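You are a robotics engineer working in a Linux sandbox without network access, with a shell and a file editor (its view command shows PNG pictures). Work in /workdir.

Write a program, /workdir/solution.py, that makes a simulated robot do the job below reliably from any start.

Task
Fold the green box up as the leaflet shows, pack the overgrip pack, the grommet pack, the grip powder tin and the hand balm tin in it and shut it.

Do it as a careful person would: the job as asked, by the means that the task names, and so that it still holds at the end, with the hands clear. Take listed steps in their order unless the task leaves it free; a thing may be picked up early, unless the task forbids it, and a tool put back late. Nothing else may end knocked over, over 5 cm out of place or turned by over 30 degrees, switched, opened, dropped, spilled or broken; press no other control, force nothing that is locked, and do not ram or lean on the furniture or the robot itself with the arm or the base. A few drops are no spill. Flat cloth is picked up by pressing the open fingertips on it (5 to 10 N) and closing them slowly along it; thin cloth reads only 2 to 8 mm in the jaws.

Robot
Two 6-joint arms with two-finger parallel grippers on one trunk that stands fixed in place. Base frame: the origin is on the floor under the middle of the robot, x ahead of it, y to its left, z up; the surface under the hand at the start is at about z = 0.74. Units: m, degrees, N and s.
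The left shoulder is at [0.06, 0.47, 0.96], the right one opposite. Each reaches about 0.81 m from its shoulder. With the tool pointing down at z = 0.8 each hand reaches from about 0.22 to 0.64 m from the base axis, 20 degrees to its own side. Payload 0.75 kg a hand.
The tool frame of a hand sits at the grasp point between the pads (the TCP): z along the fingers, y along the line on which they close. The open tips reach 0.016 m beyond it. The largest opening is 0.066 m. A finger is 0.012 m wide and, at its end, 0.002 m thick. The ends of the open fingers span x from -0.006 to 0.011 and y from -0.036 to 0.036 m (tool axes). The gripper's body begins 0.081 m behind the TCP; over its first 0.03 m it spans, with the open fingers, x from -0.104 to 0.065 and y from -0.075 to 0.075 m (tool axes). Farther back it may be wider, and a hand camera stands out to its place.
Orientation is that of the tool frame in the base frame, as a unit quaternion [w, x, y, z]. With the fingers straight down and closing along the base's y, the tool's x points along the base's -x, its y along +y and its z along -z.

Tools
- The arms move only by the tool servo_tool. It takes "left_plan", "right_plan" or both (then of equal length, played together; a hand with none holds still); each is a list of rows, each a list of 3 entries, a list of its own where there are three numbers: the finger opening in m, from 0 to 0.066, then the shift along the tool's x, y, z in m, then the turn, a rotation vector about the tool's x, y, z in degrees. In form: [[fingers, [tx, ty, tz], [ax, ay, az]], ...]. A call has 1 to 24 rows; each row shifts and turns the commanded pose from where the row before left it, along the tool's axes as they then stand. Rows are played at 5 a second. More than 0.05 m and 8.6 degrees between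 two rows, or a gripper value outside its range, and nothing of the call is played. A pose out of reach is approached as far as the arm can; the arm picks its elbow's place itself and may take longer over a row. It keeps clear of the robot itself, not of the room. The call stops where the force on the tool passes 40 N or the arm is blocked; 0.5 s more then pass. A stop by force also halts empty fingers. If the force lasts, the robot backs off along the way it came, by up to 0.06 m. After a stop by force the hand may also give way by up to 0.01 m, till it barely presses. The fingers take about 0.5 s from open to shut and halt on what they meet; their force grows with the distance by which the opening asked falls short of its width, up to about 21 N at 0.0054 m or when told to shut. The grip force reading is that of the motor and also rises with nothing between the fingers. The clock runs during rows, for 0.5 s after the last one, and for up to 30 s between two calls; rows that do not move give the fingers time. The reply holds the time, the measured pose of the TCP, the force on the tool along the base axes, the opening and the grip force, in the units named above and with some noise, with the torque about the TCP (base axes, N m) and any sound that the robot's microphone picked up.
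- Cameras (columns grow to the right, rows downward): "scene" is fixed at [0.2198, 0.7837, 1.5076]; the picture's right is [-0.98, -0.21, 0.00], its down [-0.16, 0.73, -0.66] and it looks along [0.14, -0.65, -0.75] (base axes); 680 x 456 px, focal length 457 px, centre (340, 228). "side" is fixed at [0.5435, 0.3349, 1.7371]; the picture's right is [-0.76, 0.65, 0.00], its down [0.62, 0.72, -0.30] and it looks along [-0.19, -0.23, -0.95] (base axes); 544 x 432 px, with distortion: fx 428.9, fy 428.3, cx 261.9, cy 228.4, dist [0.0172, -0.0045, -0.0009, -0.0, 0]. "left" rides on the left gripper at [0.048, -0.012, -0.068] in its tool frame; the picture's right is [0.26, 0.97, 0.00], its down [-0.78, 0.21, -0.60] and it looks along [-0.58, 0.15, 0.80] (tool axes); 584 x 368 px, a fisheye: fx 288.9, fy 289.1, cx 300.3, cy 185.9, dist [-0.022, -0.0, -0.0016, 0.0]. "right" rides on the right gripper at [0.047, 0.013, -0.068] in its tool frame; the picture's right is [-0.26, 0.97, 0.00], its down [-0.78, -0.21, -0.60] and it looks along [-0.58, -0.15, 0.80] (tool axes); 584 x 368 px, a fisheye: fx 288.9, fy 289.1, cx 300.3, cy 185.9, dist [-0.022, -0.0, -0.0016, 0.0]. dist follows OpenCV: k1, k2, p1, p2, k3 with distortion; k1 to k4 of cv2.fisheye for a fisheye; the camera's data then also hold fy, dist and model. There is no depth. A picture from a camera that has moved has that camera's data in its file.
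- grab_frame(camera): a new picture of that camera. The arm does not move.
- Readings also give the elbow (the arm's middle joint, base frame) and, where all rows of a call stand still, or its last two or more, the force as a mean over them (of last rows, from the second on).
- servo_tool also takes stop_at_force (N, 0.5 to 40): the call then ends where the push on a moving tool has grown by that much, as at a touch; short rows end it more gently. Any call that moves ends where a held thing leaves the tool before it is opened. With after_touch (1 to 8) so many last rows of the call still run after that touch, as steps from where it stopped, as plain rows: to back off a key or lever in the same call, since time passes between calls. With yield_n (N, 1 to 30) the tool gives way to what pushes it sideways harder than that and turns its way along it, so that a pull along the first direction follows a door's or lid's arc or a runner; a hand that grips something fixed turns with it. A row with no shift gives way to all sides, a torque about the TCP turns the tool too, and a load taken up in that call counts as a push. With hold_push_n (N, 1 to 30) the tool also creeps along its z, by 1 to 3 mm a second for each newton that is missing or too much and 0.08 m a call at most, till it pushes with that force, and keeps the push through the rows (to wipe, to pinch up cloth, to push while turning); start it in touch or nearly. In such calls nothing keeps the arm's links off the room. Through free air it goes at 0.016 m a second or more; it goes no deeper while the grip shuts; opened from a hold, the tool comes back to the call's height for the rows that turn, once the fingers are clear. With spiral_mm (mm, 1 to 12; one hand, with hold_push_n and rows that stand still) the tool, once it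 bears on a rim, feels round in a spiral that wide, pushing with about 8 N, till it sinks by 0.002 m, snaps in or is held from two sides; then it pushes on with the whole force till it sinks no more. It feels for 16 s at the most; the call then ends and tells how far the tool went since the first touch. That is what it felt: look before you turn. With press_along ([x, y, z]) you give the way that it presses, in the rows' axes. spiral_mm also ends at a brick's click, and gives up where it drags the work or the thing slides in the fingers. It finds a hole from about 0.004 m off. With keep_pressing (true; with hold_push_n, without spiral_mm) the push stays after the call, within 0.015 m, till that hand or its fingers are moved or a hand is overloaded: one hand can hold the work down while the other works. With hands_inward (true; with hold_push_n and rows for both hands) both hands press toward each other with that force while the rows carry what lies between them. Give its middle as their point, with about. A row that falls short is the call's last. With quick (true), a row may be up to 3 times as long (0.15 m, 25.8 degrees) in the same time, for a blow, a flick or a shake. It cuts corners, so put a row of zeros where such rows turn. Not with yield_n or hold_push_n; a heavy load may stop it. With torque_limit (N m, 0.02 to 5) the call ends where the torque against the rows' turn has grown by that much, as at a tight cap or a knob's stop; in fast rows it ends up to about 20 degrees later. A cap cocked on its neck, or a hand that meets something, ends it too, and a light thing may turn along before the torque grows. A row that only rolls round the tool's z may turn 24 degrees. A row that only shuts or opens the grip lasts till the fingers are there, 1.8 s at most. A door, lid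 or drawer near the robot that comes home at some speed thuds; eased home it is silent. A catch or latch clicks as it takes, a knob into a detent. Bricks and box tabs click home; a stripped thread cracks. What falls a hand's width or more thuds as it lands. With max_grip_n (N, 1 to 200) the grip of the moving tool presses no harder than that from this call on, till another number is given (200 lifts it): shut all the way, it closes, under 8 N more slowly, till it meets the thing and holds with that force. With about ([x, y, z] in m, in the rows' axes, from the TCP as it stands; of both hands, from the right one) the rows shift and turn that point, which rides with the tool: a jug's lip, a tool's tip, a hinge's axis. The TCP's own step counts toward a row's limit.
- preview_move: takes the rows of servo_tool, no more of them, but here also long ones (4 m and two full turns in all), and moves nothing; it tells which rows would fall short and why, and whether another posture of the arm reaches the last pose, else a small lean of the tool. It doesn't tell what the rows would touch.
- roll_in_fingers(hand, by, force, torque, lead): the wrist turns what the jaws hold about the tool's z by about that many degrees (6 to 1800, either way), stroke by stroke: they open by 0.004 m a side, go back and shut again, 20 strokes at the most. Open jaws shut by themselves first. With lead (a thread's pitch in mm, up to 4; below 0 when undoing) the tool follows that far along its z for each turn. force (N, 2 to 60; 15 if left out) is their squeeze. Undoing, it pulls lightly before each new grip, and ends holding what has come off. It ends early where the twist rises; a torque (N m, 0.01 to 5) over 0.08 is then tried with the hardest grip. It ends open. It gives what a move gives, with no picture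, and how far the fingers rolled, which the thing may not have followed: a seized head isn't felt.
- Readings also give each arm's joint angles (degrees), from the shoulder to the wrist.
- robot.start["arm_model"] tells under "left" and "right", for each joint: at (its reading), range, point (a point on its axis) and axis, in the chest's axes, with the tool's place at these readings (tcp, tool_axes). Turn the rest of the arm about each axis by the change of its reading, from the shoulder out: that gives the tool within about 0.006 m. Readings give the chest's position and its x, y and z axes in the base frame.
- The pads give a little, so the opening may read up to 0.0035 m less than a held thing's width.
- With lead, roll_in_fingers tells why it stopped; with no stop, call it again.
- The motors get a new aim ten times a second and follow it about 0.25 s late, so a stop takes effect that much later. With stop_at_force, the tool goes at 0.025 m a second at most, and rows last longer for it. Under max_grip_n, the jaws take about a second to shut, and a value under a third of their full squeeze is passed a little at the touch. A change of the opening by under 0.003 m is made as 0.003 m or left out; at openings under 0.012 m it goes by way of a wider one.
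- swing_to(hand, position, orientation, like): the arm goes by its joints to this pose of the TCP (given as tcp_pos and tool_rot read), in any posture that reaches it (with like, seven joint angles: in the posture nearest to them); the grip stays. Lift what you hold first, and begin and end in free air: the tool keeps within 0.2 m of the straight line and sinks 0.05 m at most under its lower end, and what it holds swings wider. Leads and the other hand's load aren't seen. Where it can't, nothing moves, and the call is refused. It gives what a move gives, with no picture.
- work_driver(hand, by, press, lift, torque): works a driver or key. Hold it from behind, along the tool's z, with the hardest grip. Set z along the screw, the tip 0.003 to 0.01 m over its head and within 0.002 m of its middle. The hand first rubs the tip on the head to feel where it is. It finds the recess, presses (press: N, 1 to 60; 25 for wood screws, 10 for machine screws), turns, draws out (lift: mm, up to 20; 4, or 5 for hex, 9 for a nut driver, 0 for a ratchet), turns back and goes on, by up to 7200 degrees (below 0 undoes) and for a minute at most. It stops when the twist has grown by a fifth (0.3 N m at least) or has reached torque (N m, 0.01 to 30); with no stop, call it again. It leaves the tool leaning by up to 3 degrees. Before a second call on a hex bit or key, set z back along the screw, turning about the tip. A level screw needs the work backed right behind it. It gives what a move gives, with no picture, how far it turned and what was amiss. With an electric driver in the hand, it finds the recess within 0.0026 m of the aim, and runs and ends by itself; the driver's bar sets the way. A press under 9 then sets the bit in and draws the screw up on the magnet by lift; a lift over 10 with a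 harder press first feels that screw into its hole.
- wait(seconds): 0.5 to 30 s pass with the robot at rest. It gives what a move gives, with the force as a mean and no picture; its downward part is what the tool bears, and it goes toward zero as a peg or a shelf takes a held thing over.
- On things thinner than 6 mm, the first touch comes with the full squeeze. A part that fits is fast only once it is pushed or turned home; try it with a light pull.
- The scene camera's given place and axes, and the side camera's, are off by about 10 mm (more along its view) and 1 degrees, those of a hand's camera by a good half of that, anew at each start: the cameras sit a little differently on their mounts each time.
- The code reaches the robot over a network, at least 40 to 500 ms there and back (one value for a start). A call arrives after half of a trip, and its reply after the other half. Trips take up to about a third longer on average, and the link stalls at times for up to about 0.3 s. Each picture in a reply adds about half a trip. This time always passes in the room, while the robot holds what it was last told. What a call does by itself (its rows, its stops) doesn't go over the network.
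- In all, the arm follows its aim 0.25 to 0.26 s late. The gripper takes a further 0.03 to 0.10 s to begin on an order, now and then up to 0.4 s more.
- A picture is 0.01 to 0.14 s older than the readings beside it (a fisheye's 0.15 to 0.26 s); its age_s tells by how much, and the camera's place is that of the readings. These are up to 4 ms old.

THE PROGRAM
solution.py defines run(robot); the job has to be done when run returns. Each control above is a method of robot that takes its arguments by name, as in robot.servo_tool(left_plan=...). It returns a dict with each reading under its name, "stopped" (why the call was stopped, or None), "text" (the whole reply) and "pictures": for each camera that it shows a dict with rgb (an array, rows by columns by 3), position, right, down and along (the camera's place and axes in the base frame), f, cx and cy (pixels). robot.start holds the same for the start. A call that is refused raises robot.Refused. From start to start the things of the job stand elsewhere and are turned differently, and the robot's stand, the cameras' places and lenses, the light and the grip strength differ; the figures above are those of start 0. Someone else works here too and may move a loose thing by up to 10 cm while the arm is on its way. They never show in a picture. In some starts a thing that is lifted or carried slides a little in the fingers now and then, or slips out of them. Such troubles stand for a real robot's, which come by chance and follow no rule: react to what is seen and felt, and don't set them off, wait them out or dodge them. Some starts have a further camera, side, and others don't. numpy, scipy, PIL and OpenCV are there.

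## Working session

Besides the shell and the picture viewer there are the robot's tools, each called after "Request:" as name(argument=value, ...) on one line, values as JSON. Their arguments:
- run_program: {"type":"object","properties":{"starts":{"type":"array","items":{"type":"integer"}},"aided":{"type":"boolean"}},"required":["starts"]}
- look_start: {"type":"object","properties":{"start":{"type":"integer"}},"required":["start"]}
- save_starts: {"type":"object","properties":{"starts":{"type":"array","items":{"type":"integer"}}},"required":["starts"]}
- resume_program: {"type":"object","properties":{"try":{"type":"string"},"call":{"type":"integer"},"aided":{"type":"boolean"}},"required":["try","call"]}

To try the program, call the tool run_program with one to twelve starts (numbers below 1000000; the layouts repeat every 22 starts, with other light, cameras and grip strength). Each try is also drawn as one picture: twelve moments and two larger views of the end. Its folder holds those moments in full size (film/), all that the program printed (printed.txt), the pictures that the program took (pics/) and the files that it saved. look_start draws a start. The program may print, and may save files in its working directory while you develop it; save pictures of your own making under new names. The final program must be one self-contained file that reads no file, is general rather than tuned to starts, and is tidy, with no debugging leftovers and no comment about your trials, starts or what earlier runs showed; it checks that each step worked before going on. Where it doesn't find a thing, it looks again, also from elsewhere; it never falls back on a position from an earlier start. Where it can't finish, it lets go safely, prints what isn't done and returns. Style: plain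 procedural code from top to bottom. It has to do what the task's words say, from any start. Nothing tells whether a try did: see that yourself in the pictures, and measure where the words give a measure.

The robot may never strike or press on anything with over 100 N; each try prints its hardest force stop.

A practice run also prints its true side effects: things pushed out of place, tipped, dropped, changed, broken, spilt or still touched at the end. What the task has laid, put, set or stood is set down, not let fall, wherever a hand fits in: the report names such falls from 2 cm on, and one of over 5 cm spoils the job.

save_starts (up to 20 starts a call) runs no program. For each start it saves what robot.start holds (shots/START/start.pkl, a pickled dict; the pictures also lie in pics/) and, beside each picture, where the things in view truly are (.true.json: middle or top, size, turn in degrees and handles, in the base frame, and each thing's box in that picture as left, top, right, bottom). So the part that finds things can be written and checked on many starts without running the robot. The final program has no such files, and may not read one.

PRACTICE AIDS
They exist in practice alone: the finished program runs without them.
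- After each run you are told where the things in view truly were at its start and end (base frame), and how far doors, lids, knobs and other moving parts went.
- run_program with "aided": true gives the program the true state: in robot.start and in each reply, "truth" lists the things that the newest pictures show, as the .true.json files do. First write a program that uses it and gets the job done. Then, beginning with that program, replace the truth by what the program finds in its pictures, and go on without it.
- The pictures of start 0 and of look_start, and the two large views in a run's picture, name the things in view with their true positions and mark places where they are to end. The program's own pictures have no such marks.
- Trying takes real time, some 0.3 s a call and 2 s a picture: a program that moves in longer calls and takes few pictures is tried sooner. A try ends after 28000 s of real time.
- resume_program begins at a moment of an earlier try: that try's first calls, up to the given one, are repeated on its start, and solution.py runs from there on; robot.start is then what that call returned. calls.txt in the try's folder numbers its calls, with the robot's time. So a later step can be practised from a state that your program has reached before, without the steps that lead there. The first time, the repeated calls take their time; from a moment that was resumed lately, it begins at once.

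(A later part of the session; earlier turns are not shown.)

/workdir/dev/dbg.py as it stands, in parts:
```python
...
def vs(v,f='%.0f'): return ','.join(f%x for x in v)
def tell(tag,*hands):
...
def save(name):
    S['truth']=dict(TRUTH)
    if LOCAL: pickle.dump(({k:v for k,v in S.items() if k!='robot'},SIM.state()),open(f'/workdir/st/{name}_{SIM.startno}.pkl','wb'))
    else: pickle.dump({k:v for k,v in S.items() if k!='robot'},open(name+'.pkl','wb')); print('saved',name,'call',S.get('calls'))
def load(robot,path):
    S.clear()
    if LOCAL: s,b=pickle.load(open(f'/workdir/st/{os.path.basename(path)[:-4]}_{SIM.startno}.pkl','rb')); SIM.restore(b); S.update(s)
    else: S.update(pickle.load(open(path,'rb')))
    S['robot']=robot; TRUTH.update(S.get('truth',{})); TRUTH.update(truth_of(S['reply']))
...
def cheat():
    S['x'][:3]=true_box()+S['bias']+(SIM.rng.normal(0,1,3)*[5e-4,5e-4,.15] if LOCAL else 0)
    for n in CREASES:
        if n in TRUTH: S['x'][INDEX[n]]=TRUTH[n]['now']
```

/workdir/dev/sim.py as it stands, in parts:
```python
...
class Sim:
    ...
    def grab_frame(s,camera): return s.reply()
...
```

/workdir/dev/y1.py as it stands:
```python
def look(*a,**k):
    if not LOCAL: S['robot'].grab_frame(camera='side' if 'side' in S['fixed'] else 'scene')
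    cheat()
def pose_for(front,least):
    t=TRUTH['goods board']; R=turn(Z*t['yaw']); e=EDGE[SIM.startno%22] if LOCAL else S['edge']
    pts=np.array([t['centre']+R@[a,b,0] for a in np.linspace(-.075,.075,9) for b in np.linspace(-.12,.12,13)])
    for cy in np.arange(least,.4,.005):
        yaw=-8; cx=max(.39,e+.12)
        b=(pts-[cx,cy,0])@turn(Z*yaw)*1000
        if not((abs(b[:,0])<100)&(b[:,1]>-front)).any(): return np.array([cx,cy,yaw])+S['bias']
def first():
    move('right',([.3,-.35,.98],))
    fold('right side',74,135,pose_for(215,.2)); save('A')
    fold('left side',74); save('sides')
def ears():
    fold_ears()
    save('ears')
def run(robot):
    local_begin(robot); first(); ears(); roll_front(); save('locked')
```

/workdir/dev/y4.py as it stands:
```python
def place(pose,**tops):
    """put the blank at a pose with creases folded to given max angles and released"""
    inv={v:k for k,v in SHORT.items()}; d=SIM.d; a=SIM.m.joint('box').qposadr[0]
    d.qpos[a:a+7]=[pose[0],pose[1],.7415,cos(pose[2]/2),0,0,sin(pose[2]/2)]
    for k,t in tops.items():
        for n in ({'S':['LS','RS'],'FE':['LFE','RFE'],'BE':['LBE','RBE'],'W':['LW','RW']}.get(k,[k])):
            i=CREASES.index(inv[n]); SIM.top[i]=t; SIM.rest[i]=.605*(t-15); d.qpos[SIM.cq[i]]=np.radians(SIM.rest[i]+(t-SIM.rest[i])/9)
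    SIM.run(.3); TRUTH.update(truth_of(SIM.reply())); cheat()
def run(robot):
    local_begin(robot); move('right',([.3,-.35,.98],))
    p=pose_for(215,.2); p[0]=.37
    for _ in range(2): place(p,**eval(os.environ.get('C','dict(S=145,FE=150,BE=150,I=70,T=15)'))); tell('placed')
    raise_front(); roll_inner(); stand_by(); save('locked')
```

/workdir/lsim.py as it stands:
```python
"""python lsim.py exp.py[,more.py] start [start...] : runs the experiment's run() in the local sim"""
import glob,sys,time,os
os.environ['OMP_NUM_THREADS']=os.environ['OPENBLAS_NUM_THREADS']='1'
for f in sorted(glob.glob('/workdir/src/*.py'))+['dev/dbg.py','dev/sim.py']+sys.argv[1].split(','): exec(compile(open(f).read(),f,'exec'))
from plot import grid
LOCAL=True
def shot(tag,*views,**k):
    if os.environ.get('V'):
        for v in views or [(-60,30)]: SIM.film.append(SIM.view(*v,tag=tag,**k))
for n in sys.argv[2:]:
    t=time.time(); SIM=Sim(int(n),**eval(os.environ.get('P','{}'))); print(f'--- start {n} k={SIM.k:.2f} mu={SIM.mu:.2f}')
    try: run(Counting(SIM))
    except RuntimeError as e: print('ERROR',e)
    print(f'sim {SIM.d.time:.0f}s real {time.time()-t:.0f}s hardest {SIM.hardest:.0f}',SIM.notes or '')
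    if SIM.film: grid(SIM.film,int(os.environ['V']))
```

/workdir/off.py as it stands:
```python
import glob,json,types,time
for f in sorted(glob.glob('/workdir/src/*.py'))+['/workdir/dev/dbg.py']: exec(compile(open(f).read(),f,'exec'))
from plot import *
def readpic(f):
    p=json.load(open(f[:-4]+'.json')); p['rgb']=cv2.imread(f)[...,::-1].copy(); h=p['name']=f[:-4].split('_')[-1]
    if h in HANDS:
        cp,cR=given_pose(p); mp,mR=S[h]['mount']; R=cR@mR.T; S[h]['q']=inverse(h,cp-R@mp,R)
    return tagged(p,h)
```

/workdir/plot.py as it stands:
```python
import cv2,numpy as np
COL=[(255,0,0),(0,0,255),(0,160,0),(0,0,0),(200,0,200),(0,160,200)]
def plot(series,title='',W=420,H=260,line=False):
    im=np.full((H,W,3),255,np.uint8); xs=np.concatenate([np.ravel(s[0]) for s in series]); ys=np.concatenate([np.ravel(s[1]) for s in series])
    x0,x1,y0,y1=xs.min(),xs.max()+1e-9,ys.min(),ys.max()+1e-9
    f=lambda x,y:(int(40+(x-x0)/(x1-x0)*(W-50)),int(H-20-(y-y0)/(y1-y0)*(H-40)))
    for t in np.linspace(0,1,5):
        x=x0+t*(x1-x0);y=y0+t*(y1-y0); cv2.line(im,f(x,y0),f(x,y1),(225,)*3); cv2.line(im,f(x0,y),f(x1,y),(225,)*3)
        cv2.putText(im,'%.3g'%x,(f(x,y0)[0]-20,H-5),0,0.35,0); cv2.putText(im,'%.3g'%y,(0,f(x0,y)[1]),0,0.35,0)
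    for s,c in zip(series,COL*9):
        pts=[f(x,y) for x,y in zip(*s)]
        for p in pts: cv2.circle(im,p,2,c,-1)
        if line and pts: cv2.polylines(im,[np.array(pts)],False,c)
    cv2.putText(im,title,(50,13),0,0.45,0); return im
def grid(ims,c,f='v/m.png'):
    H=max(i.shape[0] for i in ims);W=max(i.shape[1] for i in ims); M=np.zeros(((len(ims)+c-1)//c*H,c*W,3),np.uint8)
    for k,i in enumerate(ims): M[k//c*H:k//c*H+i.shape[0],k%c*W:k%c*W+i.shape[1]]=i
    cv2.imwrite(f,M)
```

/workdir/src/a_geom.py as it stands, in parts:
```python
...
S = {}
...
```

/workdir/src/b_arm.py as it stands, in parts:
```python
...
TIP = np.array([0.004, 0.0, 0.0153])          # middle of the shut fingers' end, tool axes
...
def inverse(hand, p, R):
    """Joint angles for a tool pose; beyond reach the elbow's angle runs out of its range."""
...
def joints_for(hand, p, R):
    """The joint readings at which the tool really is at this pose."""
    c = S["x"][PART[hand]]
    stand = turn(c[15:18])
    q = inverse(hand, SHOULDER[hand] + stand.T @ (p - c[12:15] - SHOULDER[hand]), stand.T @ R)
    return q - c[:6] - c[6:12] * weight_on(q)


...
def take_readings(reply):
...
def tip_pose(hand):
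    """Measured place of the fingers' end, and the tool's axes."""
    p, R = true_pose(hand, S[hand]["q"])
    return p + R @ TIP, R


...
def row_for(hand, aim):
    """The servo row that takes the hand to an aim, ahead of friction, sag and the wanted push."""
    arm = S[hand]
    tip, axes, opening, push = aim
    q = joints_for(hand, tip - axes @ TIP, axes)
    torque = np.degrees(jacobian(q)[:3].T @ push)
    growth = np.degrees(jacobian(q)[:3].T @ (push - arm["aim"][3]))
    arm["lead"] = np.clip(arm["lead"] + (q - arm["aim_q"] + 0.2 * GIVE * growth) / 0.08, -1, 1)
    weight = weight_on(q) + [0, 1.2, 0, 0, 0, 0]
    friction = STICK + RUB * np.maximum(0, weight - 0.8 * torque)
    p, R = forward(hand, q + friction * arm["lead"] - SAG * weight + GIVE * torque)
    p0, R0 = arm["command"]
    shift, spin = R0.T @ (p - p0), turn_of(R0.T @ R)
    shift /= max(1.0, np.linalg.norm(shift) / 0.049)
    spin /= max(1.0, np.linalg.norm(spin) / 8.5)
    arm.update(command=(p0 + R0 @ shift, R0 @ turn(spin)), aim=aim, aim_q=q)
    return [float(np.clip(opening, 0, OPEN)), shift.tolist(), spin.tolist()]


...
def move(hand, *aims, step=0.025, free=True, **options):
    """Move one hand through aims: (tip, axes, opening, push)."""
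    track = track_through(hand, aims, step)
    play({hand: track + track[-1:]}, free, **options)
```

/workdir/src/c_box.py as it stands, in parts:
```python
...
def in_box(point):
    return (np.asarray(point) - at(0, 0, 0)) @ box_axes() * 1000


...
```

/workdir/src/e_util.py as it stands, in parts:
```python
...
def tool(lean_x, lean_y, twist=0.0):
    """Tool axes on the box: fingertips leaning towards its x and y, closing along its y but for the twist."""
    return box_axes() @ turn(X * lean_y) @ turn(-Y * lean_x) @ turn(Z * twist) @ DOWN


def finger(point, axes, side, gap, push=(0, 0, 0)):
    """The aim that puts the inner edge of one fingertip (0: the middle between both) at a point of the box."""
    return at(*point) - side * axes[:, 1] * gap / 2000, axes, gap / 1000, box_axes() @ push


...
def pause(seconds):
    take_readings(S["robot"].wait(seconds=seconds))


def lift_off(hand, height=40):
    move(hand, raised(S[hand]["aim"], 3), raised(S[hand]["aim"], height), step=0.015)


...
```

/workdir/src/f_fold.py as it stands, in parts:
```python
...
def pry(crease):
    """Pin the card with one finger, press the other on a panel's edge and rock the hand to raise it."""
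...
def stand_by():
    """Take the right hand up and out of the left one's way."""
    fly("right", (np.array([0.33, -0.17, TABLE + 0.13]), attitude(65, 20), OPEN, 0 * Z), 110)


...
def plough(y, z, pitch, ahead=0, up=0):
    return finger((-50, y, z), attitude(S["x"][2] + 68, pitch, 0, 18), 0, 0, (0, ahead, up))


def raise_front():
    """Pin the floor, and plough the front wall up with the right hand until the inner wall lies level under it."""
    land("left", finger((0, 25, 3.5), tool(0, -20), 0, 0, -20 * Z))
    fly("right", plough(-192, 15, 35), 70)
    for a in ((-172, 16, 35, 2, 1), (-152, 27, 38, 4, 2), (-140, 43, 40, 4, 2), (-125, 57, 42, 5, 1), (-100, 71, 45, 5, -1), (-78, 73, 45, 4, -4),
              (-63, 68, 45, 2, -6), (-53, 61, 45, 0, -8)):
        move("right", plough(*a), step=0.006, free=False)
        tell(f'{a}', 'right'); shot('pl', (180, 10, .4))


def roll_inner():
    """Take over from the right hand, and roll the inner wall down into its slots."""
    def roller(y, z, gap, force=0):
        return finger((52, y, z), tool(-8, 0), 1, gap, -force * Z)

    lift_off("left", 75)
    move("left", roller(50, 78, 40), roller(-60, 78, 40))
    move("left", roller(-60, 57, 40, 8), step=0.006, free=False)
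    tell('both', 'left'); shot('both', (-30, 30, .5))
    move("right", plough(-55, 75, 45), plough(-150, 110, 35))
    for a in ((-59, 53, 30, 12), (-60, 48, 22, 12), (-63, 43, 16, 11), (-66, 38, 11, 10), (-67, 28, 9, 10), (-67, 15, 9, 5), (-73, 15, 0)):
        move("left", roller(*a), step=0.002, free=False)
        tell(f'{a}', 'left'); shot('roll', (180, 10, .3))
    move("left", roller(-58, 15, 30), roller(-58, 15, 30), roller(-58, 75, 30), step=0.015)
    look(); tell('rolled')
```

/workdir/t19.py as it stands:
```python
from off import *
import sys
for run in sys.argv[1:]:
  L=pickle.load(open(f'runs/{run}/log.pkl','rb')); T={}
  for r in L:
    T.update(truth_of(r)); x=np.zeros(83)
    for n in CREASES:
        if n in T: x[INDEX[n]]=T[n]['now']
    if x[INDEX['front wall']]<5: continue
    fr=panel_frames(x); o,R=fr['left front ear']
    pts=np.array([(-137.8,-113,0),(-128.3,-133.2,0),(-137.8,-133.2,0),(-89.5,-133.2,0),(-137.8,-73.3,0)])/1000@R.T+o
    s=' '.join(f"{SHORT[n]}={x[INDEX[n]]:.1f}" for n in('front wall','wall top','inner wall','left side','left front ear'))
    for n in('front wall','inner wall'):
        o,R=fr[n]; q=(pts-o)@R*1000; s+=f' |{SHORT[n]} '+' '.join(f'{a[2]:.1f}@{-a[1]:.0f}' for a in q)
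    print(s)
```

Request:
resume_program(try="039_start0", call=190, aided=true)

```text
start 0: the program ran to its end; ended at 672 s after 159 calls; force stops 1, the hardest at 40 N; side effects: kit box is still touched; kit box inner is still touched; picture: runs/040_start0/film.png
truly, at the start (base frame, m): green box middle [0.35, 0.233, 0.741], turned -27.0 degrees; overgrip pack middle [0.346, -0.09, 0.758], turned -2.0 degrees; green box inside top [0.35, 0.234, 0.743], turned -27.0 degrees; grommet pack middle [0.426, -0.092, 0.758], turned -2.0 degrees; grip powder tin middle [0.342, -0.195, 0.758], turned -2.0 degrees; hand balm tin middle [0.422, -0.197, 0.758], turned -2.0 degrees; goods board middle [0.383, -0.146, 0.746], turned -2.0 degrees; green box front wall middle [0.303, 0.141, 0.741], turned to -0.0 degrees (shut 90.0, open 0.0); green box wall top middle [0.289, 0.114, 0.741], turned to -0.0 degrees (shut 90.0, open 0.0); green box right front ear middle [0.404, 0.09, 0.741], turned to -0.0 degrees (shut 90.0, open 0.0); green box inner wall middle [0.276, 0.088, 0.741], turned to -0.0 degrees (shut 90.0, open 0.0); green box right side middle [0.451, 0.182, 0.741], turned to -0.0 degrees (shut 90.0, open 0.0); green box left front ear middle [0.202, 0.193, 0.741], turned to -0.0 degrees (shut 90.0, open 0.0); green box left side middle [0.249, 0.284, 0.741], turned to -0.0 degrees (shut 90.0, open 0.0); box leaflet middle [0.64, 0.123, 0.873], turned -102.0 degrees; green box back wall middle [0.396, 0.325, 0.741], turned to -0.0 degrees (shut 90.0, open 0.0)
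truly, at the end (base frame, m): green box middle [0.413, 0.243, 0.741], turned 9.0 degrees; overgrip pack middle [0.346, -0.09, 0.758], turned -2.0 degrees; green box inside top [0.412, 0.245, 0.743], turned 9.0 degrees; grommet pack middle [0.426, -0.092, 0.758], turned -2.0 degrees; grip powder tin middle [0.342, -0.195, 0.758], turned -2.0 degrees; hand balm tin middle [0.422, -0.197, 0.758], turned -2.0 degrees; green box left front ear middle [0.362, 0.172, 0.769], turned to 110.2 degrees (shut 90.0, open 0.0); green box wall top middle [0.423, 0.171, 0.797], turned to 44.0 degrees (shut 90.0, open 0.0); green box inner wall middle [0.419, 0.199, 0.804], turned to 34.3 degrees (shut 90.0, open 0.0); green box back wall middle [0.397, 0.345, 0.742], turned to 0.1 degrees (shut 90.0, open 0.0); green box front wall middle [0.424, 0.168, 0.768], turned to 91.2 degrees (shut 90.0, open 0.0); green box right back ear middle [0.461, 0.327, 0.771], turned to 84.3 degrees (shut 90.0, open 0.0); green box left back ear middle [0.342, 0.314, 0.769], turned to 74.7 degrees (shut 90.0, open 0.0); green box left side middle [0.326, 0.23, 0.768], turned to 87.6 degrees (shut 90.0, open 0.0); green box right side middle [0.501, 0.256, 0.768], turned to 83.5 degrees (shut 90.0, open 0.0); green box right front ear middle [0.483, 0.184, 0.771], turned to 98.8 degrees (shut 90.0, open 0.0)
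truly, parts that move: green box front wall turns from 90 (shut) to 0 (open) degrees: -0 at the start, -0.5 to 91.5 on the way, 91.2 at the end; green box wall top turns from 90 (shut) to 0 (open) degrees: -0 at the start, -0 to 44.2 on the way, 44 at the end; green box right front ear turns from 90 (shut) to 0 (open) degrees: -0 at the start, -15.6 to 146 on the way, 98.8 at the end; green box inner wall turns from 90 (shut) to 0 (open) degrees: -0 at the start, -0 to 65.8 on the way, 34.3 at the end; green box right side turns from 90 (shut) to 0 (open) degrees: -0 at the start, -0 to 143.7 on the way, 83.5 at the end; green box left front ear turns from 90 (shut) to 0 (open) degrees: -0 at the start, -29.7 to 148.1 on the way, 110.2 at the end; green box left side turns from 90 (shut) to 0 (open) degrees: -0 at the start, -0 to 149 on the way, 87.6 at the end; green box back wall turns from 90 (shut) to 0 (open) degrees: -0 at the start, -0.5 to 0.1 on the way, 0.1 at the end
 -0,1,1 g18/2 F -7,4,19  
[491] ear 79: RS=92 RBE=76 |l miss -3,2,0 g23/0 F 8,-2,14  
[493] ear 112: RBE=108 |l miss -3,2,0 g36/1 F 6,-5,16  
[503] rest: RS=79 RBE=61  
[513] ear 73: RBE=78 |l miss -1,2,1 g44/0 F -8,6,21  
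[516] ear 101: RBE=104 x=423 |l miss -2,0,1 g30/0 F -8,4,20  
[518] ear 128: RS=74 RBE=127 |l miss -4,-1,1 g40/0 F -12,3,19  
[520] ear 156: RS=66 RBE=146 |l miss -5,-1,1 g66/0 F -15,8,22  
[531] rest: RS=71 RBE=85 y=207 yaw=9  
[543] squared: LS=89 x=427  
[555] squared: RS=85 x=417  
saved ears call 284
[572] STOP: I=11 x=415 y=215 stopped in row 3 (left hand): the held thing left the tool; the commanded pose is now the measured one 
[572] rocked:  |l miss 0,0,0 g54/0 F 2,-2,2 stopped in row 3 (left hand): the held thing left the tool; the commanded pose is now the measured one 
[577] rest:   
[592] rocked: I=21 RFE=85 x=413 y=225 |l miss -1,1,-0 g51/0 F 6,-8,14  
[597] rest:   
[609] rocked: T=4 y=228 |l miss -0,2,-1 g48/0 F 5,-6,17  
[615] rest:   
[625] STOP: T=7 I=59 LBE=75 x=409 y=239 stopped in row 14 (left hand): the held thing left the tool; the commanded pose is now the measured one 
[628] upright:  |l miss 0,0,0 g18/3 F 7,-10,2  
[631] rest: T=2 I=31 x=411  
[643] upright: T=13 I=66 |l miss 1,0,2 g20/1 F 7,-11,14  
[647] rest: T=3 I=35  
saved inner call 336
[660] (-172, 16, 35, 2, 1): T=5 I=43 |r miss -4,0,-5 g0/16 F -12,-12,5  
[662] (-152, 27, 38, 4, 2): F=6 T=10 I=58 |r miss -5,4,-2 g0/17 F -11,-13,7  
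[664] (-140, 43, 40, 4, 2): F=21 I=53 |r miss -3,0,-6 g0/17 F 0,-3,-9  
[666] (-125, 57, 42, 5, 1): F=43 I=50 |r miss -5,1,-6 g0/16 F -0,-5,-3  
[667] (-100, 71, 45, 5, -1): F=67 T=8 I=45 RS=84 |r miss -5,0,-7 g0/16 F -11,-15,5  
[669] (-78, 73, 45, 4, -4): F=86 I=44 LFE=89 RFE=89 |r miss -5,1,-6 g0/17 F -12,-16,7  
[670] (-63, 68, 45, 2, -6): F=92 T=30 I=41 LS=88 LFE=118 RFE=102 y=241 |r miss -3,-3,-2 g0/17 F -22,-28,16  
[672] STOP: T=44 I=34 LFE=111 RFE=99 x=413 y=243 stopped in row 3 (right hand): the force on the tool passed its limit at 40 N (the readings are from after the stop); the commanded pose is now the measured one 
^^^
  File "solution.py", line 289, in move
    play({hand: track + track[-1:]}, free, **options)
    ~~~~^^^^^^^^^^^^^^^^^^^^^^^^^^^^^^^^^^^^^^^^^^^^^
  File "solution.py", line 266, in play
    raise Setback(stopped)
<run_path>.Setback: stopped in row 3 (right hand): the force on the tool passed its limit at 40 N (the readings are from after the stop); the commanded pose is now the measured one
```

```bash
cd /workdir && head -26 runs/040_start0/printed.txt | cut -c1-120; python t19.py 040_start0 | tail -3; python - <<'E'
import pickle,numpy as np
L=pickle.load(open('/workdir/runs/040_start0/log.pkl','rb'))
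for r in L[-4:]: print(r['call'],r['right_contact_force'],r['left_contact_force'],r['right_tcp_pos'],r['left_tcp_pos'],r['right_joint angles'])
E
```

```text
[382] ear 91: LS=75 RS=70 LFE=96 LBE=-13 RFE=83 RBE=-3 x=373 y=203 yaw=-9 |l miss -0,3,1 g35/0 F -1,1,10  
[384] ear 113: LFE=114 |l miss 2,3,1 g33/0 F -2,7,18  
[385] ear 134: LS=72 LFE=134 |l miss 5,3,1 g46/0 F -5,11,14  
[387] ear 156: LFE=148 |l miss 5,1,1 g65/0 F 7,-2,13  
[398] rest: LS=74 LFE=88 x=370 y=205  
[408] ear 90: RFE=92 |l miss -0,2,2 g37/0 F 7,-7,10  
[410] ear 112: RFE=113 |l miss -2,3,1 g35/0 F -11,11,19  
[412] ear 134: RFE=132 |l miss -3,2,1 g47/0 F -11,9,22  
[414] ear 156: RS=66 RFE=146 |l miss -5,1,1 g65/0 F -15,11,21  
[424] rest: RS=70 RFE=87  
[433] ear 5: LS=76 LBE=-9 y=207 |l miss -3,1,1 g47/0 F -18,3,24  
[436] ear 41: LS=86 LBE=21 |l miss -3,0,1 g19/0 F 2,4,13  
[439] ear 76: LS=92 LBE=26 x=408 y=218 yaw=7 |l miss -1,-0,1 g25/4 F -3,2,8  
[441] ear 112: LBE=41 x=419 y=216 yaw=11 |l miss -4,1,-0 g36/0 F -13,7,19  
[451] rest: LS=86 LBE=20 x=421 y=213  
[459] ear 41: LBE=38 |l miss -3,1,1 g20/0 F 3,1,13  
[462] ear 79: LS=91 LBE=83 |l miss 0,1,1 g25/0 F -4,7,16  
[464] ear 118: LBE=112 |l miss 1,3,0 g38/0 F -4,9,16  
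[466] ear 156: LBE=130 |l miss 1,3,-0 g46/0 F -4,9,14  
[475] rest: LS=85 LBE=76 y=209  
[486] ear 13: RS=83 RBE=5 |l miss 1,1,1 g41/0 F 13,-3,10  
[489] ear 46: RS=85 RBE=38 |l miss -0,1,1 g18/2 F -7,4,19  
[491] ear 79: RS=92 RBE=76 |l miss -3,2,0 g23/0 F 8,-2,14  
[493] ear 112: RBE=108 |l miss -3,2,0 g36/1 F 6,-5,16  
[503] rest: RS=79 RBE=61  
[513] ear 73: RBE=78 |l miss -1,2,1 g44/0 F -8,6,21  
F=86.3 T=7.5 I=43.8 LS=88.0 LFE=89.3 |F 6.1@129 5.3@120 5.9@130 2.8@81 6.5@127 |I 9.0@136 15.3@130 8.3@136 44.0@104 10.4@135
F=91.5 T=30.1 I=41.3 LS=87.5 LFE=117.8 |F 20.3@130 30.0@121 29.7@131 31.0@83 1.9@128 |I 10.7@151 21.8@157 12.7@160 58.8@146 6.7@132
F=91.2 T=44.2 I=34.3 LS=87.6 LFE=110.8 |F 16.2@130 23.5@121 23.3@131 24.4@82 2.1@128 |I 6.9@147 16.7@152 7.4@154 54.9@145 5.9@132
346 [-8.3, -16.9, 4.8] [0.3, -0.5, 20.3] [0.3798, 0.1151, 0.8162] [0.4042, 0.27, 0.7558] [56.0, 52.2, 0.0, 64.8, 40.4, 28.8, -63.6]
347 [-9.1, -17.4, 6.7] [0.4, 0.2, 21.0] [0.3769, 0.1364, 0.8179] [0.4042, 0.27, 0.7558] [57.5, 55.6, 0.0, 57.4, 34.4, 31.0, -56.1]
348 [-16.6, -31.4, 15.8] [2.5, 2.0, 22.6] [0.3772, 0.1474, 0.8164] [0.405, 0.2719, 0.7556] [58.2, 58.4, 0.0, 51.8, 30.5, 33.5, -51.7]
349 [6.7, 7.0, 1.1] [-0.5, 2.1, 5.1] [0.3802, 0.1509, 0.816] [0.4056, 0.2732, 0.7562] [58.1, 59.4, 0.0, 50.1, 30.3, 33.7, -51.2]
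```

View /workdir/runs/040_start0/film/11_672s.png

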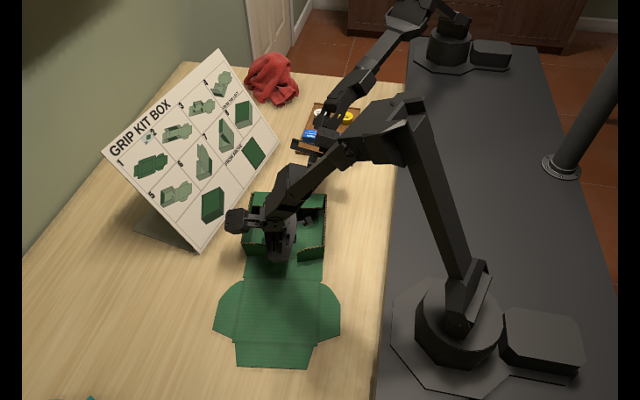

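```bash
cd /workdir
cat > t20.py <<'E'
from off import *
import sys
for run in sys.argv[1:]:
  L=pickle.load(open(f'runs/{run}/log.pkl','rb')); S.update(left={},right={}); last=None
  for r in L:
    if r['tool']!='servo_tool': continue
    S['x']=r['x']; take_readings(r); a=r['aim']['right']
    if last is not None and np.linalg.norm(a[0]-last)>1e-4:
        q=joints_for('right',a[0]-a[1]@TIP,a[1]); qc=inverse('right',*r['cmd']['right'])
        print(r['call'],in_box(a[0]),in_box(tip_pose('right')[0])-in_box(a[0]),'q',q[[1,2,3,4]],'dq',vs(S['right']['q']-q,'%.2f'),'cmd-q',vs((qc-S['right']['q'])[[1,2,4]],'%.2f'),vs(r['lead']['right'][[1,2,4]],'%.1f'))
    last=a[0]
E
python t20.py 038_start0 040_start0
```

```text
215 [ -50. -192.   70.] [-3.5 -2.  -6.9] q [35.7 88.  -0.2 32.2] dq 0.21,0.59,0.10,0.33,0.27,-0.15 cmd-q -0.95,-0.82,-0.56 1.0,-1.0,-1.0
216 [ -50. -192.   15.] [-5.1 -6.  -9.2] q [42.1 88.6 -1.5 25.3] dq 0.20,0.51,0.66,0.65,0.29,-0.42 cmd-q -0.87,-0.71,-0.58 1.0,0.6,-1.0
217 [ -50. -174.   16.] [-4.3 -0.6 -3.7] q [44.5 83.3 -1.7 28.2] dq 0.28,0.28,0.14,0.65,0.02,-0.63 cmd-q -0.82,-1.04,-0.18 1.0,-1.0,1.0
218 [ -50. -152.   30.] [-4.   3.2  1.4] q [45.6 78.7 -2.8 29.8] dq 0.39,0.00,-0.20,0.32,-0.15,-0.32 cmd-q -0.84,-1.03,-0.31 1.0,-1.0,1.0
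219 [ -50. -140.   48.] [-3.6  2.9  0.4] q [44.5 78.  -4.5 28.7] dq 0.31,0.12,-0.23,0.53,-0.19,-0.04 cmd-q -3.74,-1.01,-0.60 -1.0,-1.0,-1.0
220 [ -50. -125.   63.] [-5.5  3.   1.7] q [43.8 78.4 -9.  24.3] dq 0.44,-0.08,-0.10,0.83,-0.16,-0.58 cmd-q -3.39,-0.29,-0.68 -1.0,1.0,-1.0
221 [ -50. -100.   75.] [-5.9 -0.1 -5.6] q [ 45.1  77.  -20.8  18.4] dq 0.40,0.39,0.10,1.24,0.01,-1.40 cmd-q -0.83,-1.11,-0.70 1.0,-1.0,-1.0
222 [-50. -78.  75.] [-5.7  0.7 -3.1] q [ 49.   69.2 -17.1  22.2] dq 0.43,0.16,0.26,0.15,-0.30,0.00 cmd-q -0.27,-0.99,0.15 1.0,-1.0,1.0
223 [-50. -62.  69.] [-6.   3.   2.3] q [ 52.7  62.9 -15.5  24.7] dq 0.44,-0.26,0.48,-0.05,-1.08,0.39 cmd-q 0.41,-0.94,1.17 1.0,-1.0,1.0
224 [-50. -52.  61.] [-6.1  4.6  6.5] q [ 55.7  58.6 -14.9  26. ] dq 0.51,-0.48,0.19,-0.13,-0.88,0.29 cmd-q 0.78,-0.48,1.15 1.0,-1.0,1.0
228 [ -50. -150.  110.] [-1.6 -2.4 -9.2] q [35.9 81.7 -3.8 31.6] dq -0.00,0.69,0.28,0.47,-0.07,-0.30 cmd-q -3.40,-0.20,0.07 -1.0,1.0,1.0
340 [ -50. -192.   70.] [-4.2 -1.2 -7.5] q [42.2 78.6 34.1 34.2] dq 0.15,0.51,0.27,-0.06,0.27,-0.05 cmd-q -0.90,-1.01,-0.41 1.0,-1.0,-0.3
341 [ -50. -192.   15.] [-5.7 -1.7 -6.5] q [48.5 78.7 40.6 28.9] dq 0.18,0.24,0.71,0.49,0.05,-0.68 cmd-q -0.65,-1.43,-0.27 1.0,-1.0,-1.0
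342 [ -50. -172.   16.] [-4.1  0.2 -4.6] q [50.6 73.9 36.3 30.3] dq 0.21,0.34,0.11,0.14,0.27,0.12 cmd-q -0.90,-0.99,-0.25 1.0,-1.0,1.0
343 [ -50. -152.   27.] [-5.1  3.6 -2.3] q [51.1 71.9 38.8 29.1] dq 0.46,0.31,-0.23,0.23,0.36,-0.04 cmd-q -1.02,-0.81,-0.69 1.0,-1.0,-1.0
344 [ -50. -140.   43.] [-2.5  0.3 -5.7] q [50.3 70.9 39.6 29. ] dq 0.20,0.57,-0.21,-0.47,0.18,0.64 cmd-q -4.03,-0.83,-0.53 -1.0,-1.0,-1.0
345 [ -50. -125.   57.] [-4.8  1.3 -5.8] q [50.3 68.8 39.7 28.9] dq 0.38,0.45,0.01,-0.32,0.19,0.29 cmd-q -2.94,-1.03,-0.53 -0.4,-1.0,-1.0
346 [ -50. -100.   71.] [-5.   0.2 -6.9] q [51.8 64.5 39.8 28.5] dq 0.21,0.42,0.27,0.58,0.28,-0.41 cmd-q -0.84,-1.14,-0.56 1.0,-1.0,-1.0
347 [-50. -78.  73.] [-4.7  0.8 -6.2] q [55.3 57.  33.7 31.1] dq 0.26,0.35,0.37,0.73,-0.10,-0.44 cmd-q -0.43,-0.98,0.20 1.0,-1.0,1.0
348 [-50. -63.  68.] [-2.7 -2.8 -2.4] q [58.7 51.1 30.4 32.8] dq -0.07,-0.30,0.66,0.15,0.65,-0.21 cmd-q 0.48,-1.05,-0.42 1.0,-1.0,1.0
349 [-50. -53.  61.] [ 0.8 -9.8  4.4] q [61.6 46.6 28.4 34. ] dq -0.76,-2.23,3.46,1.89,-0.35,-2.18 cmd-q 2.67,-3.61,0.72 1.0,-1.0,1.0
```

```bash
cd /workdir && python - <<'E'
s=open('src/b_arm.py').read()
s=s.replace("""    arm.update(command=(p0 + R0 @ shift""","""    arm["doubt"] = arm["doubt"] + np.linalg.norm(shift) * np.diag([0.004] * 3 + [0.3] * 3) ** 2
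    arm.update(command=(p0 + R0 @ shift""")
open('src/b_arm.py','w').write(s)
s=open('src/f_fold.py').read()
a=s.index("    for a in ((-172, 16, 35"); b=s.index('        move("right", plough(*a)')
s=s[:a]+"""    for a in ((-174, 14, 35, 1, 0), (-152, 29, 37, 3, 1.5), (-138, 43, 38, 3, 1.5), (-122, 58, 40, 3, 1), (-100, 73, 42, 3, 0), (-78, 78, 45, 3, -1),
              (-60, 74, 45, 3, -2), (-51, 62, 45, 1, -5)):
"""+s[b:]
open('src/f_fold.py','w').write(s)
E
cat > dev/r0.py <<'E'
def look():
    for c in S['fixed']+['left']: S['robot'].grab_frame(camera=c)
    cheat()
E
cat > dev/r2.py <<'E'
def run(robot):
    load(robot,'/workdir/runs/040_start0/inner.pkl')
    raise_front(); save('roof'); roll_inner(); stand_by(); save('locked')
E
./mk dev/y1.py dev/x1.py dev/r0.py dev/r2.py
```

```text
(no output)
```

Request:
resume_program(try="040_start0", call=336, aided=true)

```text
start 0: the program ran to its end; ended at 698 s after 29 calls; force stops 0; side effects: kit box front is still touched; kit box inner is still touched; picture: runs/041_start0/film.png
truly, at the start (base frame, m): green box middle [0.35, 0.233, 0.741], turned -27.0 degrees; overgrip pack middle [0.346, -0.09, 0.758], turned -2.0 degrees; green box inside top [0.35, 0.234, 0.743], turned -27.0 degrees; grommet pack middle [0.426, -0.092, 0.758], turned -2.0 degrees; grip powder tin middle [0.342, -0.195, 0.758], turned -2.0 degrees; hand balm tin middle [0.422, -0.197, 0.758], turned -2.0 degrees; goods board middle [0.383, -0.146, 0.746], turned -2.0 degrees; green box front wall middle [0.303, 0.141, 0.741], turned to -0.0 degrees (shut 90.0, open 0.0); green box wall top middle [0.289, 0.114, 0.741], turned to -0.0 degrees (shut 90.0, open 0.0); green box right front ear middle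 [0.404, 0.09, 0.741], turned to -0.0 degrees (shut 90.0, open 0.0); green box inner wall middle [0.276, 0.088, 0.741], turned to -0.0 degrees (shut 90.0, open 0.0); green box right side middle [0.451, 0.182, 0.741], turned to -0.0 degrees (shut 90.0, open 0.0); green box left front ear middle [0.202, 0.193, 0.741], turned to -0.0 degrees (shut 90.0, open 0.0); green box left side middle [0.249, 0.284, 0.741], turned to -0.0 degrees (shut 90.0, open 0.0); box leaflet middle [0.64, 0.123, 0.873], turned -102.0 degrees; green box back wall middle [0.396, 0.325, 0.741], turned to -0.0 degrees (shut 90.0, open 0.0)
truly, at the end (base frame, m): green box middle [0.417, 0.227, 0.782], turned 9.0 degrees; overgrip pack middle [0.346, -0.09, 0.758], turned -2.0 degrees; green box inside top [0.417, 0.229, 0.783], turned 9.0 degrees; grommet pack middle [0.426, -0.092, 0.758], turned -2.0 degrees; grip powder tin middle [0.342, -0.195, 0.758], turned -2.0 degrees; hand balm tin middle [0.422, -0.197, 0.758], turned -2.0 degrees; green box inner wall middle [0.421, 0.172, 0.825], turned to 110.3 degrees (shut 90.0, open 0.0); green box front wall middle [0.424, 0.154, 0.818], turned to 88.3 degrees (shut 90.0, open 0.0); green box wall top middle [0.42, 0.159, 0.846], turned to 40.7 degrees (shut 90.0, open 0.0); green box right side middle [0.5, 0.243, 0.818], turned to 88.1 degrees (shut 90.0, open 0.0); green box right back ear middle [0.46, 0.314, 0.806], turned to 84.2 degrees (shut 90.0, open 0.0); goods board middle [0.383, -0.146, 0.746], turned -2.0 degrees; green box left side middle [0.328, 0.217, 0.799], turned to 88.6 degrees (shut 90.0, open 0.0); box leaflet middle [0.647, 0.123, 0.873], turned -101.0 degrees; green box back wall middle [0.403, 0.329, 0.77], turned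 to 0.8 degrees (shut 90.0, open 0.0); green box left back ear middle [0.345, 0.301, 0.792], turned to 74.7 degrees (shut 90.0, open 0.0)
truly, parts that move: green box front wall turns from 90 (shut) to 0 (open) degrees: -0 at the start, -0.5 to 90.5 on the way, 88.3 at the end; green box wall top turns from 90 (shut) to 0 (open) degrees: -0 at the start, -0 to 58.2 on the way, 40.7 at the end; green box right front ear turns from 90 (shut) to 0 (open) degrees: -0 at the start, -0 to 146 on the way, 89.5 at the end; green box inner wall turns from 90 (shut) to 0 (open) degrees: -0 at the start, -0 to 130.6 on the way, 110.3 at the end; green box right side turns from 90 (shut) to 0 (open) degrees: -0 at the start, -0 to 92 on the way, 88.1 at the end; green box left front ear turns from 90 (shut) to 0 (open) degrees: -0 at the start, -0 to 148.1 on the way, 89.5 at the end; green box left side turns from 90 (shut) to 0 (open) degrees: -0 at the start, -0 to 92 on the way, 88.6 at the end; green box back wall turns from 90 (shut) to 0 (open) degrees: -0 at the start, -0.5 to 0.8 on the way, 0.8 at the end
[660] (-174, 14, 35, 1, 0): T=4 I=40 LS=88 RS=84 LFE=87 LBE=75 RFE=85 RBE=84 x=411 y=240 yaw=9 |r miss 2,-1,-2 g0/16 F -13,-14,5  
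[662] (-152, 29, 37, 3, 1.5): F=6 T=10 I=58 |r miss 1,2,2 g0/16 F -14,-15,4  
[664] (-138, 43, 38, 3, 1.5): F=21 I=56 |r miss 4,-1,-1 g0/16 F -15,-18,5  
[666] (-122, 58, 40, 3, 1): F=39 |r miss 3,-1,-0 g0/16 F -14,-17,4  
[668] (-100, 73, 42, 3, 0): F=58 I=53 |r miss 2,-2,-2 g0/16 F -13,-16,4  
[669] (-78, 78, 45, 3, -1): F=76 I=50 LFE=88 RFE=87 |r miss 1,0,-2 g0/16 F -11,-15,5  
[671] (-60, 74, 45, 3, -2): F=90 LFE=90 RFE=91 |r miss 1,1,1 g0/16 F -16,-21,5  
[672] (-51, 62, 45, 1, -5): T=20 I=77 |r miss -0,2,3 g0/17 F -14,-16,9  
saved roof call 349
[679] both: F=80 T=16 I=102 RS=86 LFE=89 RFE=88 |l miss -3,1,-1 g40/1 F 2,-0,11  
[683] (-59, 53, 30, 12): F=85 I=114 RS=88 y=237 |l miss -3,3,-7 g30/1 F 5,-6,2  
[684] (-60, 48, 22, 12): F=89 I=124 RFE=90 |l miss -3,1,-4 g22/4 F 5,-6,6  
[686] (-63, 43, 16, 11): F=90 T=19 I=131 LFE=90 |l miss -3,0,-2 g18/7 F -10,6,12  
[687] (-66, 38, 11, 10): T=24 |l miss -2,-0,2 g16/15 F -10,7,17  
[689] (-67, 28, 9, 10): T=43 I=126 |l miss -2,-2,7 g12/11 F -9,7,19  
[692] (-67, 15, 9, 5): T=55 I=121 |l miss -1,-3,4 g11/6 F -6,3,12  
[693] (-73, 15, 0): T=58 |l miss 0,-2,3 g8/21 F -14,15,6  
[695] rolled: F=88 T=41 I=110 x=416 y=228 tilt=9  
saved locked call 365
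```

```bash
cd /workdir
python - <<'E'
s=open('src/f_fold.py').read()
a=s.index("def roll_inner")
s=s[:a]+'''def press_top():
    """Press the narrow top of the front wall flat with both fingertips."""
    def presser(y, z, force=0):
        return finger((45, y, z), tool(0, 0, 75), 0, 30, (0, force / 8, -force))

    lift_off("left", 75)
    move("left", presser(20, 80), presser(-73, 76))
    move("left", presser(-73, 62), presser(-70, 56, 20), step=0.003, free=False)
    pause(3)
    tell('pressed', 'left'); shot('pressed', (-30, 30, .5))
    move("left", presser(-73, 62), presser(-76, 80), step=0.003, free=False)
    tell('let go', 'right')


def roll_inner():
    """Take over from the right hand, and roll the inner wall down into its slots."""
    def roller(y, z, gap, force=0):
        return finger((52, y, z), tool(-8, 0), 1, gap, -force * Z)

    move("left", roller(-20, 80, 45), roller(-52, 75, 45))
    move("left", roller(-52, 54, 45, 4), step=0.006, free=False)
    tell('both', 'left'); shot('both', (-30, 30, .5))
    move("right", plough(-55, 75, 45), plough(-150, 110, 35))
    for a in ((-52, 46, 34, 6), (-55, 36, 24, 6), (-61, 28, 16, 6), (-66, 20, 11, 6), (-68, 12, 8, 6), (-73, 12, 0, 6)):
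        move("left", roller(*a), step=0.003, free=False)
        tell(f'{a}', 'left'); shot('roll', (180, 10, .3))
    move("left", roller(-45, 14, 56), roller(-45, 14, 56), roller(-45, 75, 56), step=0.015)
    look(); tell('rolled')
'''
s=s.replace("(-51, 62, 45, 1, -5)","(-51, 61, 45, 2, -5)")
open('src/f_fold.py','w').write(s)
E
sed -i 's/raise_front(); roll_inner()/raise_front(); press_top(); roll_inner()/' dev/y4.py
P="dict(mu=.5)" python lsim.py dev/y1.py,dev/y4.py 0 | cut -c1-190 | tail -13
cat > dev/r2.py <<'E'
def run(robot):
    load(robot,'/workdir/runs/041_start0/roof.pkl')
    press_top(); roll_inner(); stand_by(); save('locked')
E
./mk dev/y1.py dev/x1.py dev/r0.py dev/r2.py
```

```text
[8] placed: I=29 LS=70 RS=70 LFE=70 LBE=70 RFE=70 RBE=70 x=371 y=199 yaw=-8  
[8] placed: T=1 I=37 LS=86 RS=86 LFE=89 LBE=89 RFE=89 RBE=89  
[22] (-174, 14, 35, 1, 0): T=3 I=42 |r miss 1,-0,1 g-2/16 |floor/L1:22 floor/L-1:4 I/R1:3  
[24] (-152, 29, 37, 3, 1.5): F=7 T=8 I=58 |r miss 1,1,4 g-2/16 |floor/L1:22 floor/L-1:4 I/R1:3  
[26] (-138, 43, 38, 3, 1.5): F=17 T=11 I=64 |r miss 1,-1,2 g-2/16 |floor/L1:23 floor/L-1:4 I/R1:5 I/R-1:1  
[28] (-122, 58, 40, 3, 1): F=35 |r miss 1,1,3 g-2/16 |floor/L1:23 floor/L-1:4 I/R1:4  
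[30] (-100, 73, 42, 3, 0): F=56 T=8 I=55 |r miss 1,0,1 g-2/16 |floor/L1:23 floor/L-1:4 I/R1:3  
[32] (-78, 78, 45, 3, -1): F=70 |r miss 0,-0,1 g-2/16 |floor/L1:22 floor/L-1:4 I/R1:3  
[33] (-60, 74, 45, 3, -2): F=85 |r miss 0,2,3 g-2/15 |floor/L1:22 floor/L-1:4 I/R1:4  
[35] (-51, 61, 45, 2, -5): F=90 T=14 I=72 |r miss 0,2,6 g-2/15 |floor/L1:22 floor/L-1:4 I/R1:7 I/R-1:1  
[44] STOP: F=88 T=24 force 
ERROR force
sim 44s real 5s hardest 41 
```

Request:
resume_program(try="041_start0", call=349, aided=true)

```text
start 0: the program ran to its end; ended at 711 s after 19 calls; force stops 0; side effects: none; picture: runs/042_start0/film.png
truly, at the start (base frame, m): green box middle [0.35, 0.233, 0.741], turned -27.0 degrees; overgrip pack middle [0.346, -0.09, 0.758], turned -2.0 degrees; green box inside top [0.35, 0.234, 0.743], turned -27.0 degrees; grommet pack middle [0.426, -0.092, 0.758], turned -2.0 degrees; grip powder tin middle [0.342, -0.195, 0.758], turned -2.0 degrees; hand balm tin middle [0.422, -0.197, 0.758], turned -2.0 degrees; goods board middle [0.383, -0.146, 0.746], turned -2.0 degrees; green box front wall middle [0.303, 0.141, 0.741], turned to -0.0 degrees (shut 90.0, open 0.0); green box wall top middle [0.289, 0.114, 0.741], turned to -0.0 degrees (shut 90.0, open 0.0); green box right front ear middle [0.404, 0.09, 0.741], turned to -0.0 degrees (shut 90.0, open 0.0); green box inner wall middle [0.276, 0.088, 0.741], turned to -0.0 degrees (shut 90.0, open 0.0); green box right side middle [0.451, 0.182, 0.741], turned to -0.0 degrees (shut 90.0, open 0.0); green box left front ear middle [0.202, 0.193, 0.741], turned to -0.0 degrees (shut 90.0, open 0.0); green box left side middle [0.249, 0.284, 0.741], turned to -0.0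 degrees (shut 90.0, open 0.0); box leaflet middle [0.64, 0.123, 0.873], turned -102.0 degrees; green box back wall middle [0.396, 0.325, 0.741], turned to -0.0 degrees (shut 90.0, open 0.0)
truly, at the end (base frame, m): green box middle [0.412, 0.245, 0.742], turned 9.0 degrees; overgrip pack middle [0.346, -0.09, 0.758], turned -2.0 degrees; green box inside top [0.412, 0.247, 0.743], turned 9.0 degrees; grommet pack middle [0.426, -0.092, 0.758], turned -2.0 degrees; grip powder tin middle [0.342, -0.195, 0.758], turned -2.0 degrees; hand balm tin middle [0.422, -0.197, 0.758], turned -2.0 degrees; green box right front ear middle [0.483, 0.181, 0.77], turned to 86.6 degrees (shut 90.0, open 0.0); green box inner wall middle [0.426, 0.159, 0.801], turned to 73.6 degrees (shut 90.0, open 0.0); green box wall top middle [0.429, 0.137, 0.787], turned to 28.2 degrees (shut 90.0, open 0.0); green box front wall middle [0.427, 0.153, 0.762], turned to 51.7 degrees (shut 90.0, open 0.0); green box right side middle [0.5, 0.259, 0.768], turned to 85.3 degrees (shut 90.0, open 0.0); green box left front ear middle [0.367, 0.163, 0.769], turned to 87.8 degrees (shut 90.0, open 0.0); goods board middle [0.383, -0.146, 0.746], turned -2.0 degrees; green box right back ear middle [0.459, 0.33, 0.77], turned to 84.2 degrees (shut 90.0, open 0.0); box leaflet middle [0.647, 0.123, 0.873], turned -101.0 degrees; green box left side middle [0.326, 0.232, 0.768], turned to 88.5 degrees (shut 90.0, open 0.0)
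truly, parts that move: green box front wall turns from 90 (shut) to 0 (open) degrees: -0 at the start, -0 to 90.5 on the way, 51.7 at the end; green box wall top turns from 90 (shut) to 0 (open) degrees: -0 at the start, -0 to 59 on the way, 28.2 at the end; green box right front ear turns from 90 (shut) to 0 (open) degrees: -0 at the start, -0 to 91.2 on the way, 86.6 at the end; green box inner wall turns from 90 (shut) to 0 (open) degrees: -0 at the start, -0 to 130.2 on the way, 73.6 at the end; green box right side turns from 90 (shut) to 0 (open) degrees: -0 at the start, -0 to 88 on the way, 85.3 at the end; green box left front ear turns from 90 (shut) to 0 (open) degrees: -0 at the start, -0 to 90.1 on the way, 87.8 at the end; green box left side turns from 90 (shut) to 0 (open) degrees: -0 at the start, -0 to 88.6 on the way, 88.5 at the end; green box back wall turns from 90 (shut) to 0 (open) degrees: -0 at the start, -0.1 to -0 on the way, -0.1 at the end
[685] pressed: F=79 T=18 I=98 LS=88 RS=86 LFE=89 LBE=75 RFE=88 RBE=84 x=411 y=240 yaw=9 |l miss -1,-1,5 g30/0 F -0,-4,23  
[688] let go: I=101 |r miss -2,1,-5 g0/16 F -7,-7,6  
[693] both: F=80 I=103 RS=87 |l miss -1,1,-1 g44/1 F 1,-1,8  
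[697] (-52, 46, 34, 6): F=85 T=16 I=113 y=237 |l miss -2,1,-3 g34/0 F 2,-3,8  
[698] (-55, 36, 24, 6): F=90 I=130 LFE=90 RFE=90 |l miss -2,-0,-1 g24/2 F 2,-4,9  
[700] (-61, 28, 16, 6): T=29 I=128 x=414 |l miss 1,-3,4 g18/9 F -8,7,11  
[702] (-66, 20, 11, 6): T=50 I=123 |l miss 1,-3,5 g13/7 F -9,9,12  
[704] (-68, 12, 8, 6): T=57 I=121 |l miss 1,-4,6 g9/7 F -6,7,12  
[705] (-73, 12, 0, 6): T=59 |l miss 1,-4,5 g8/22 F -11,12,11  
[707] rolled: F=52 T=28 I=74 RS=85 LFE=88 RFE=87 x=412 y=245  
saved locked call 368
```

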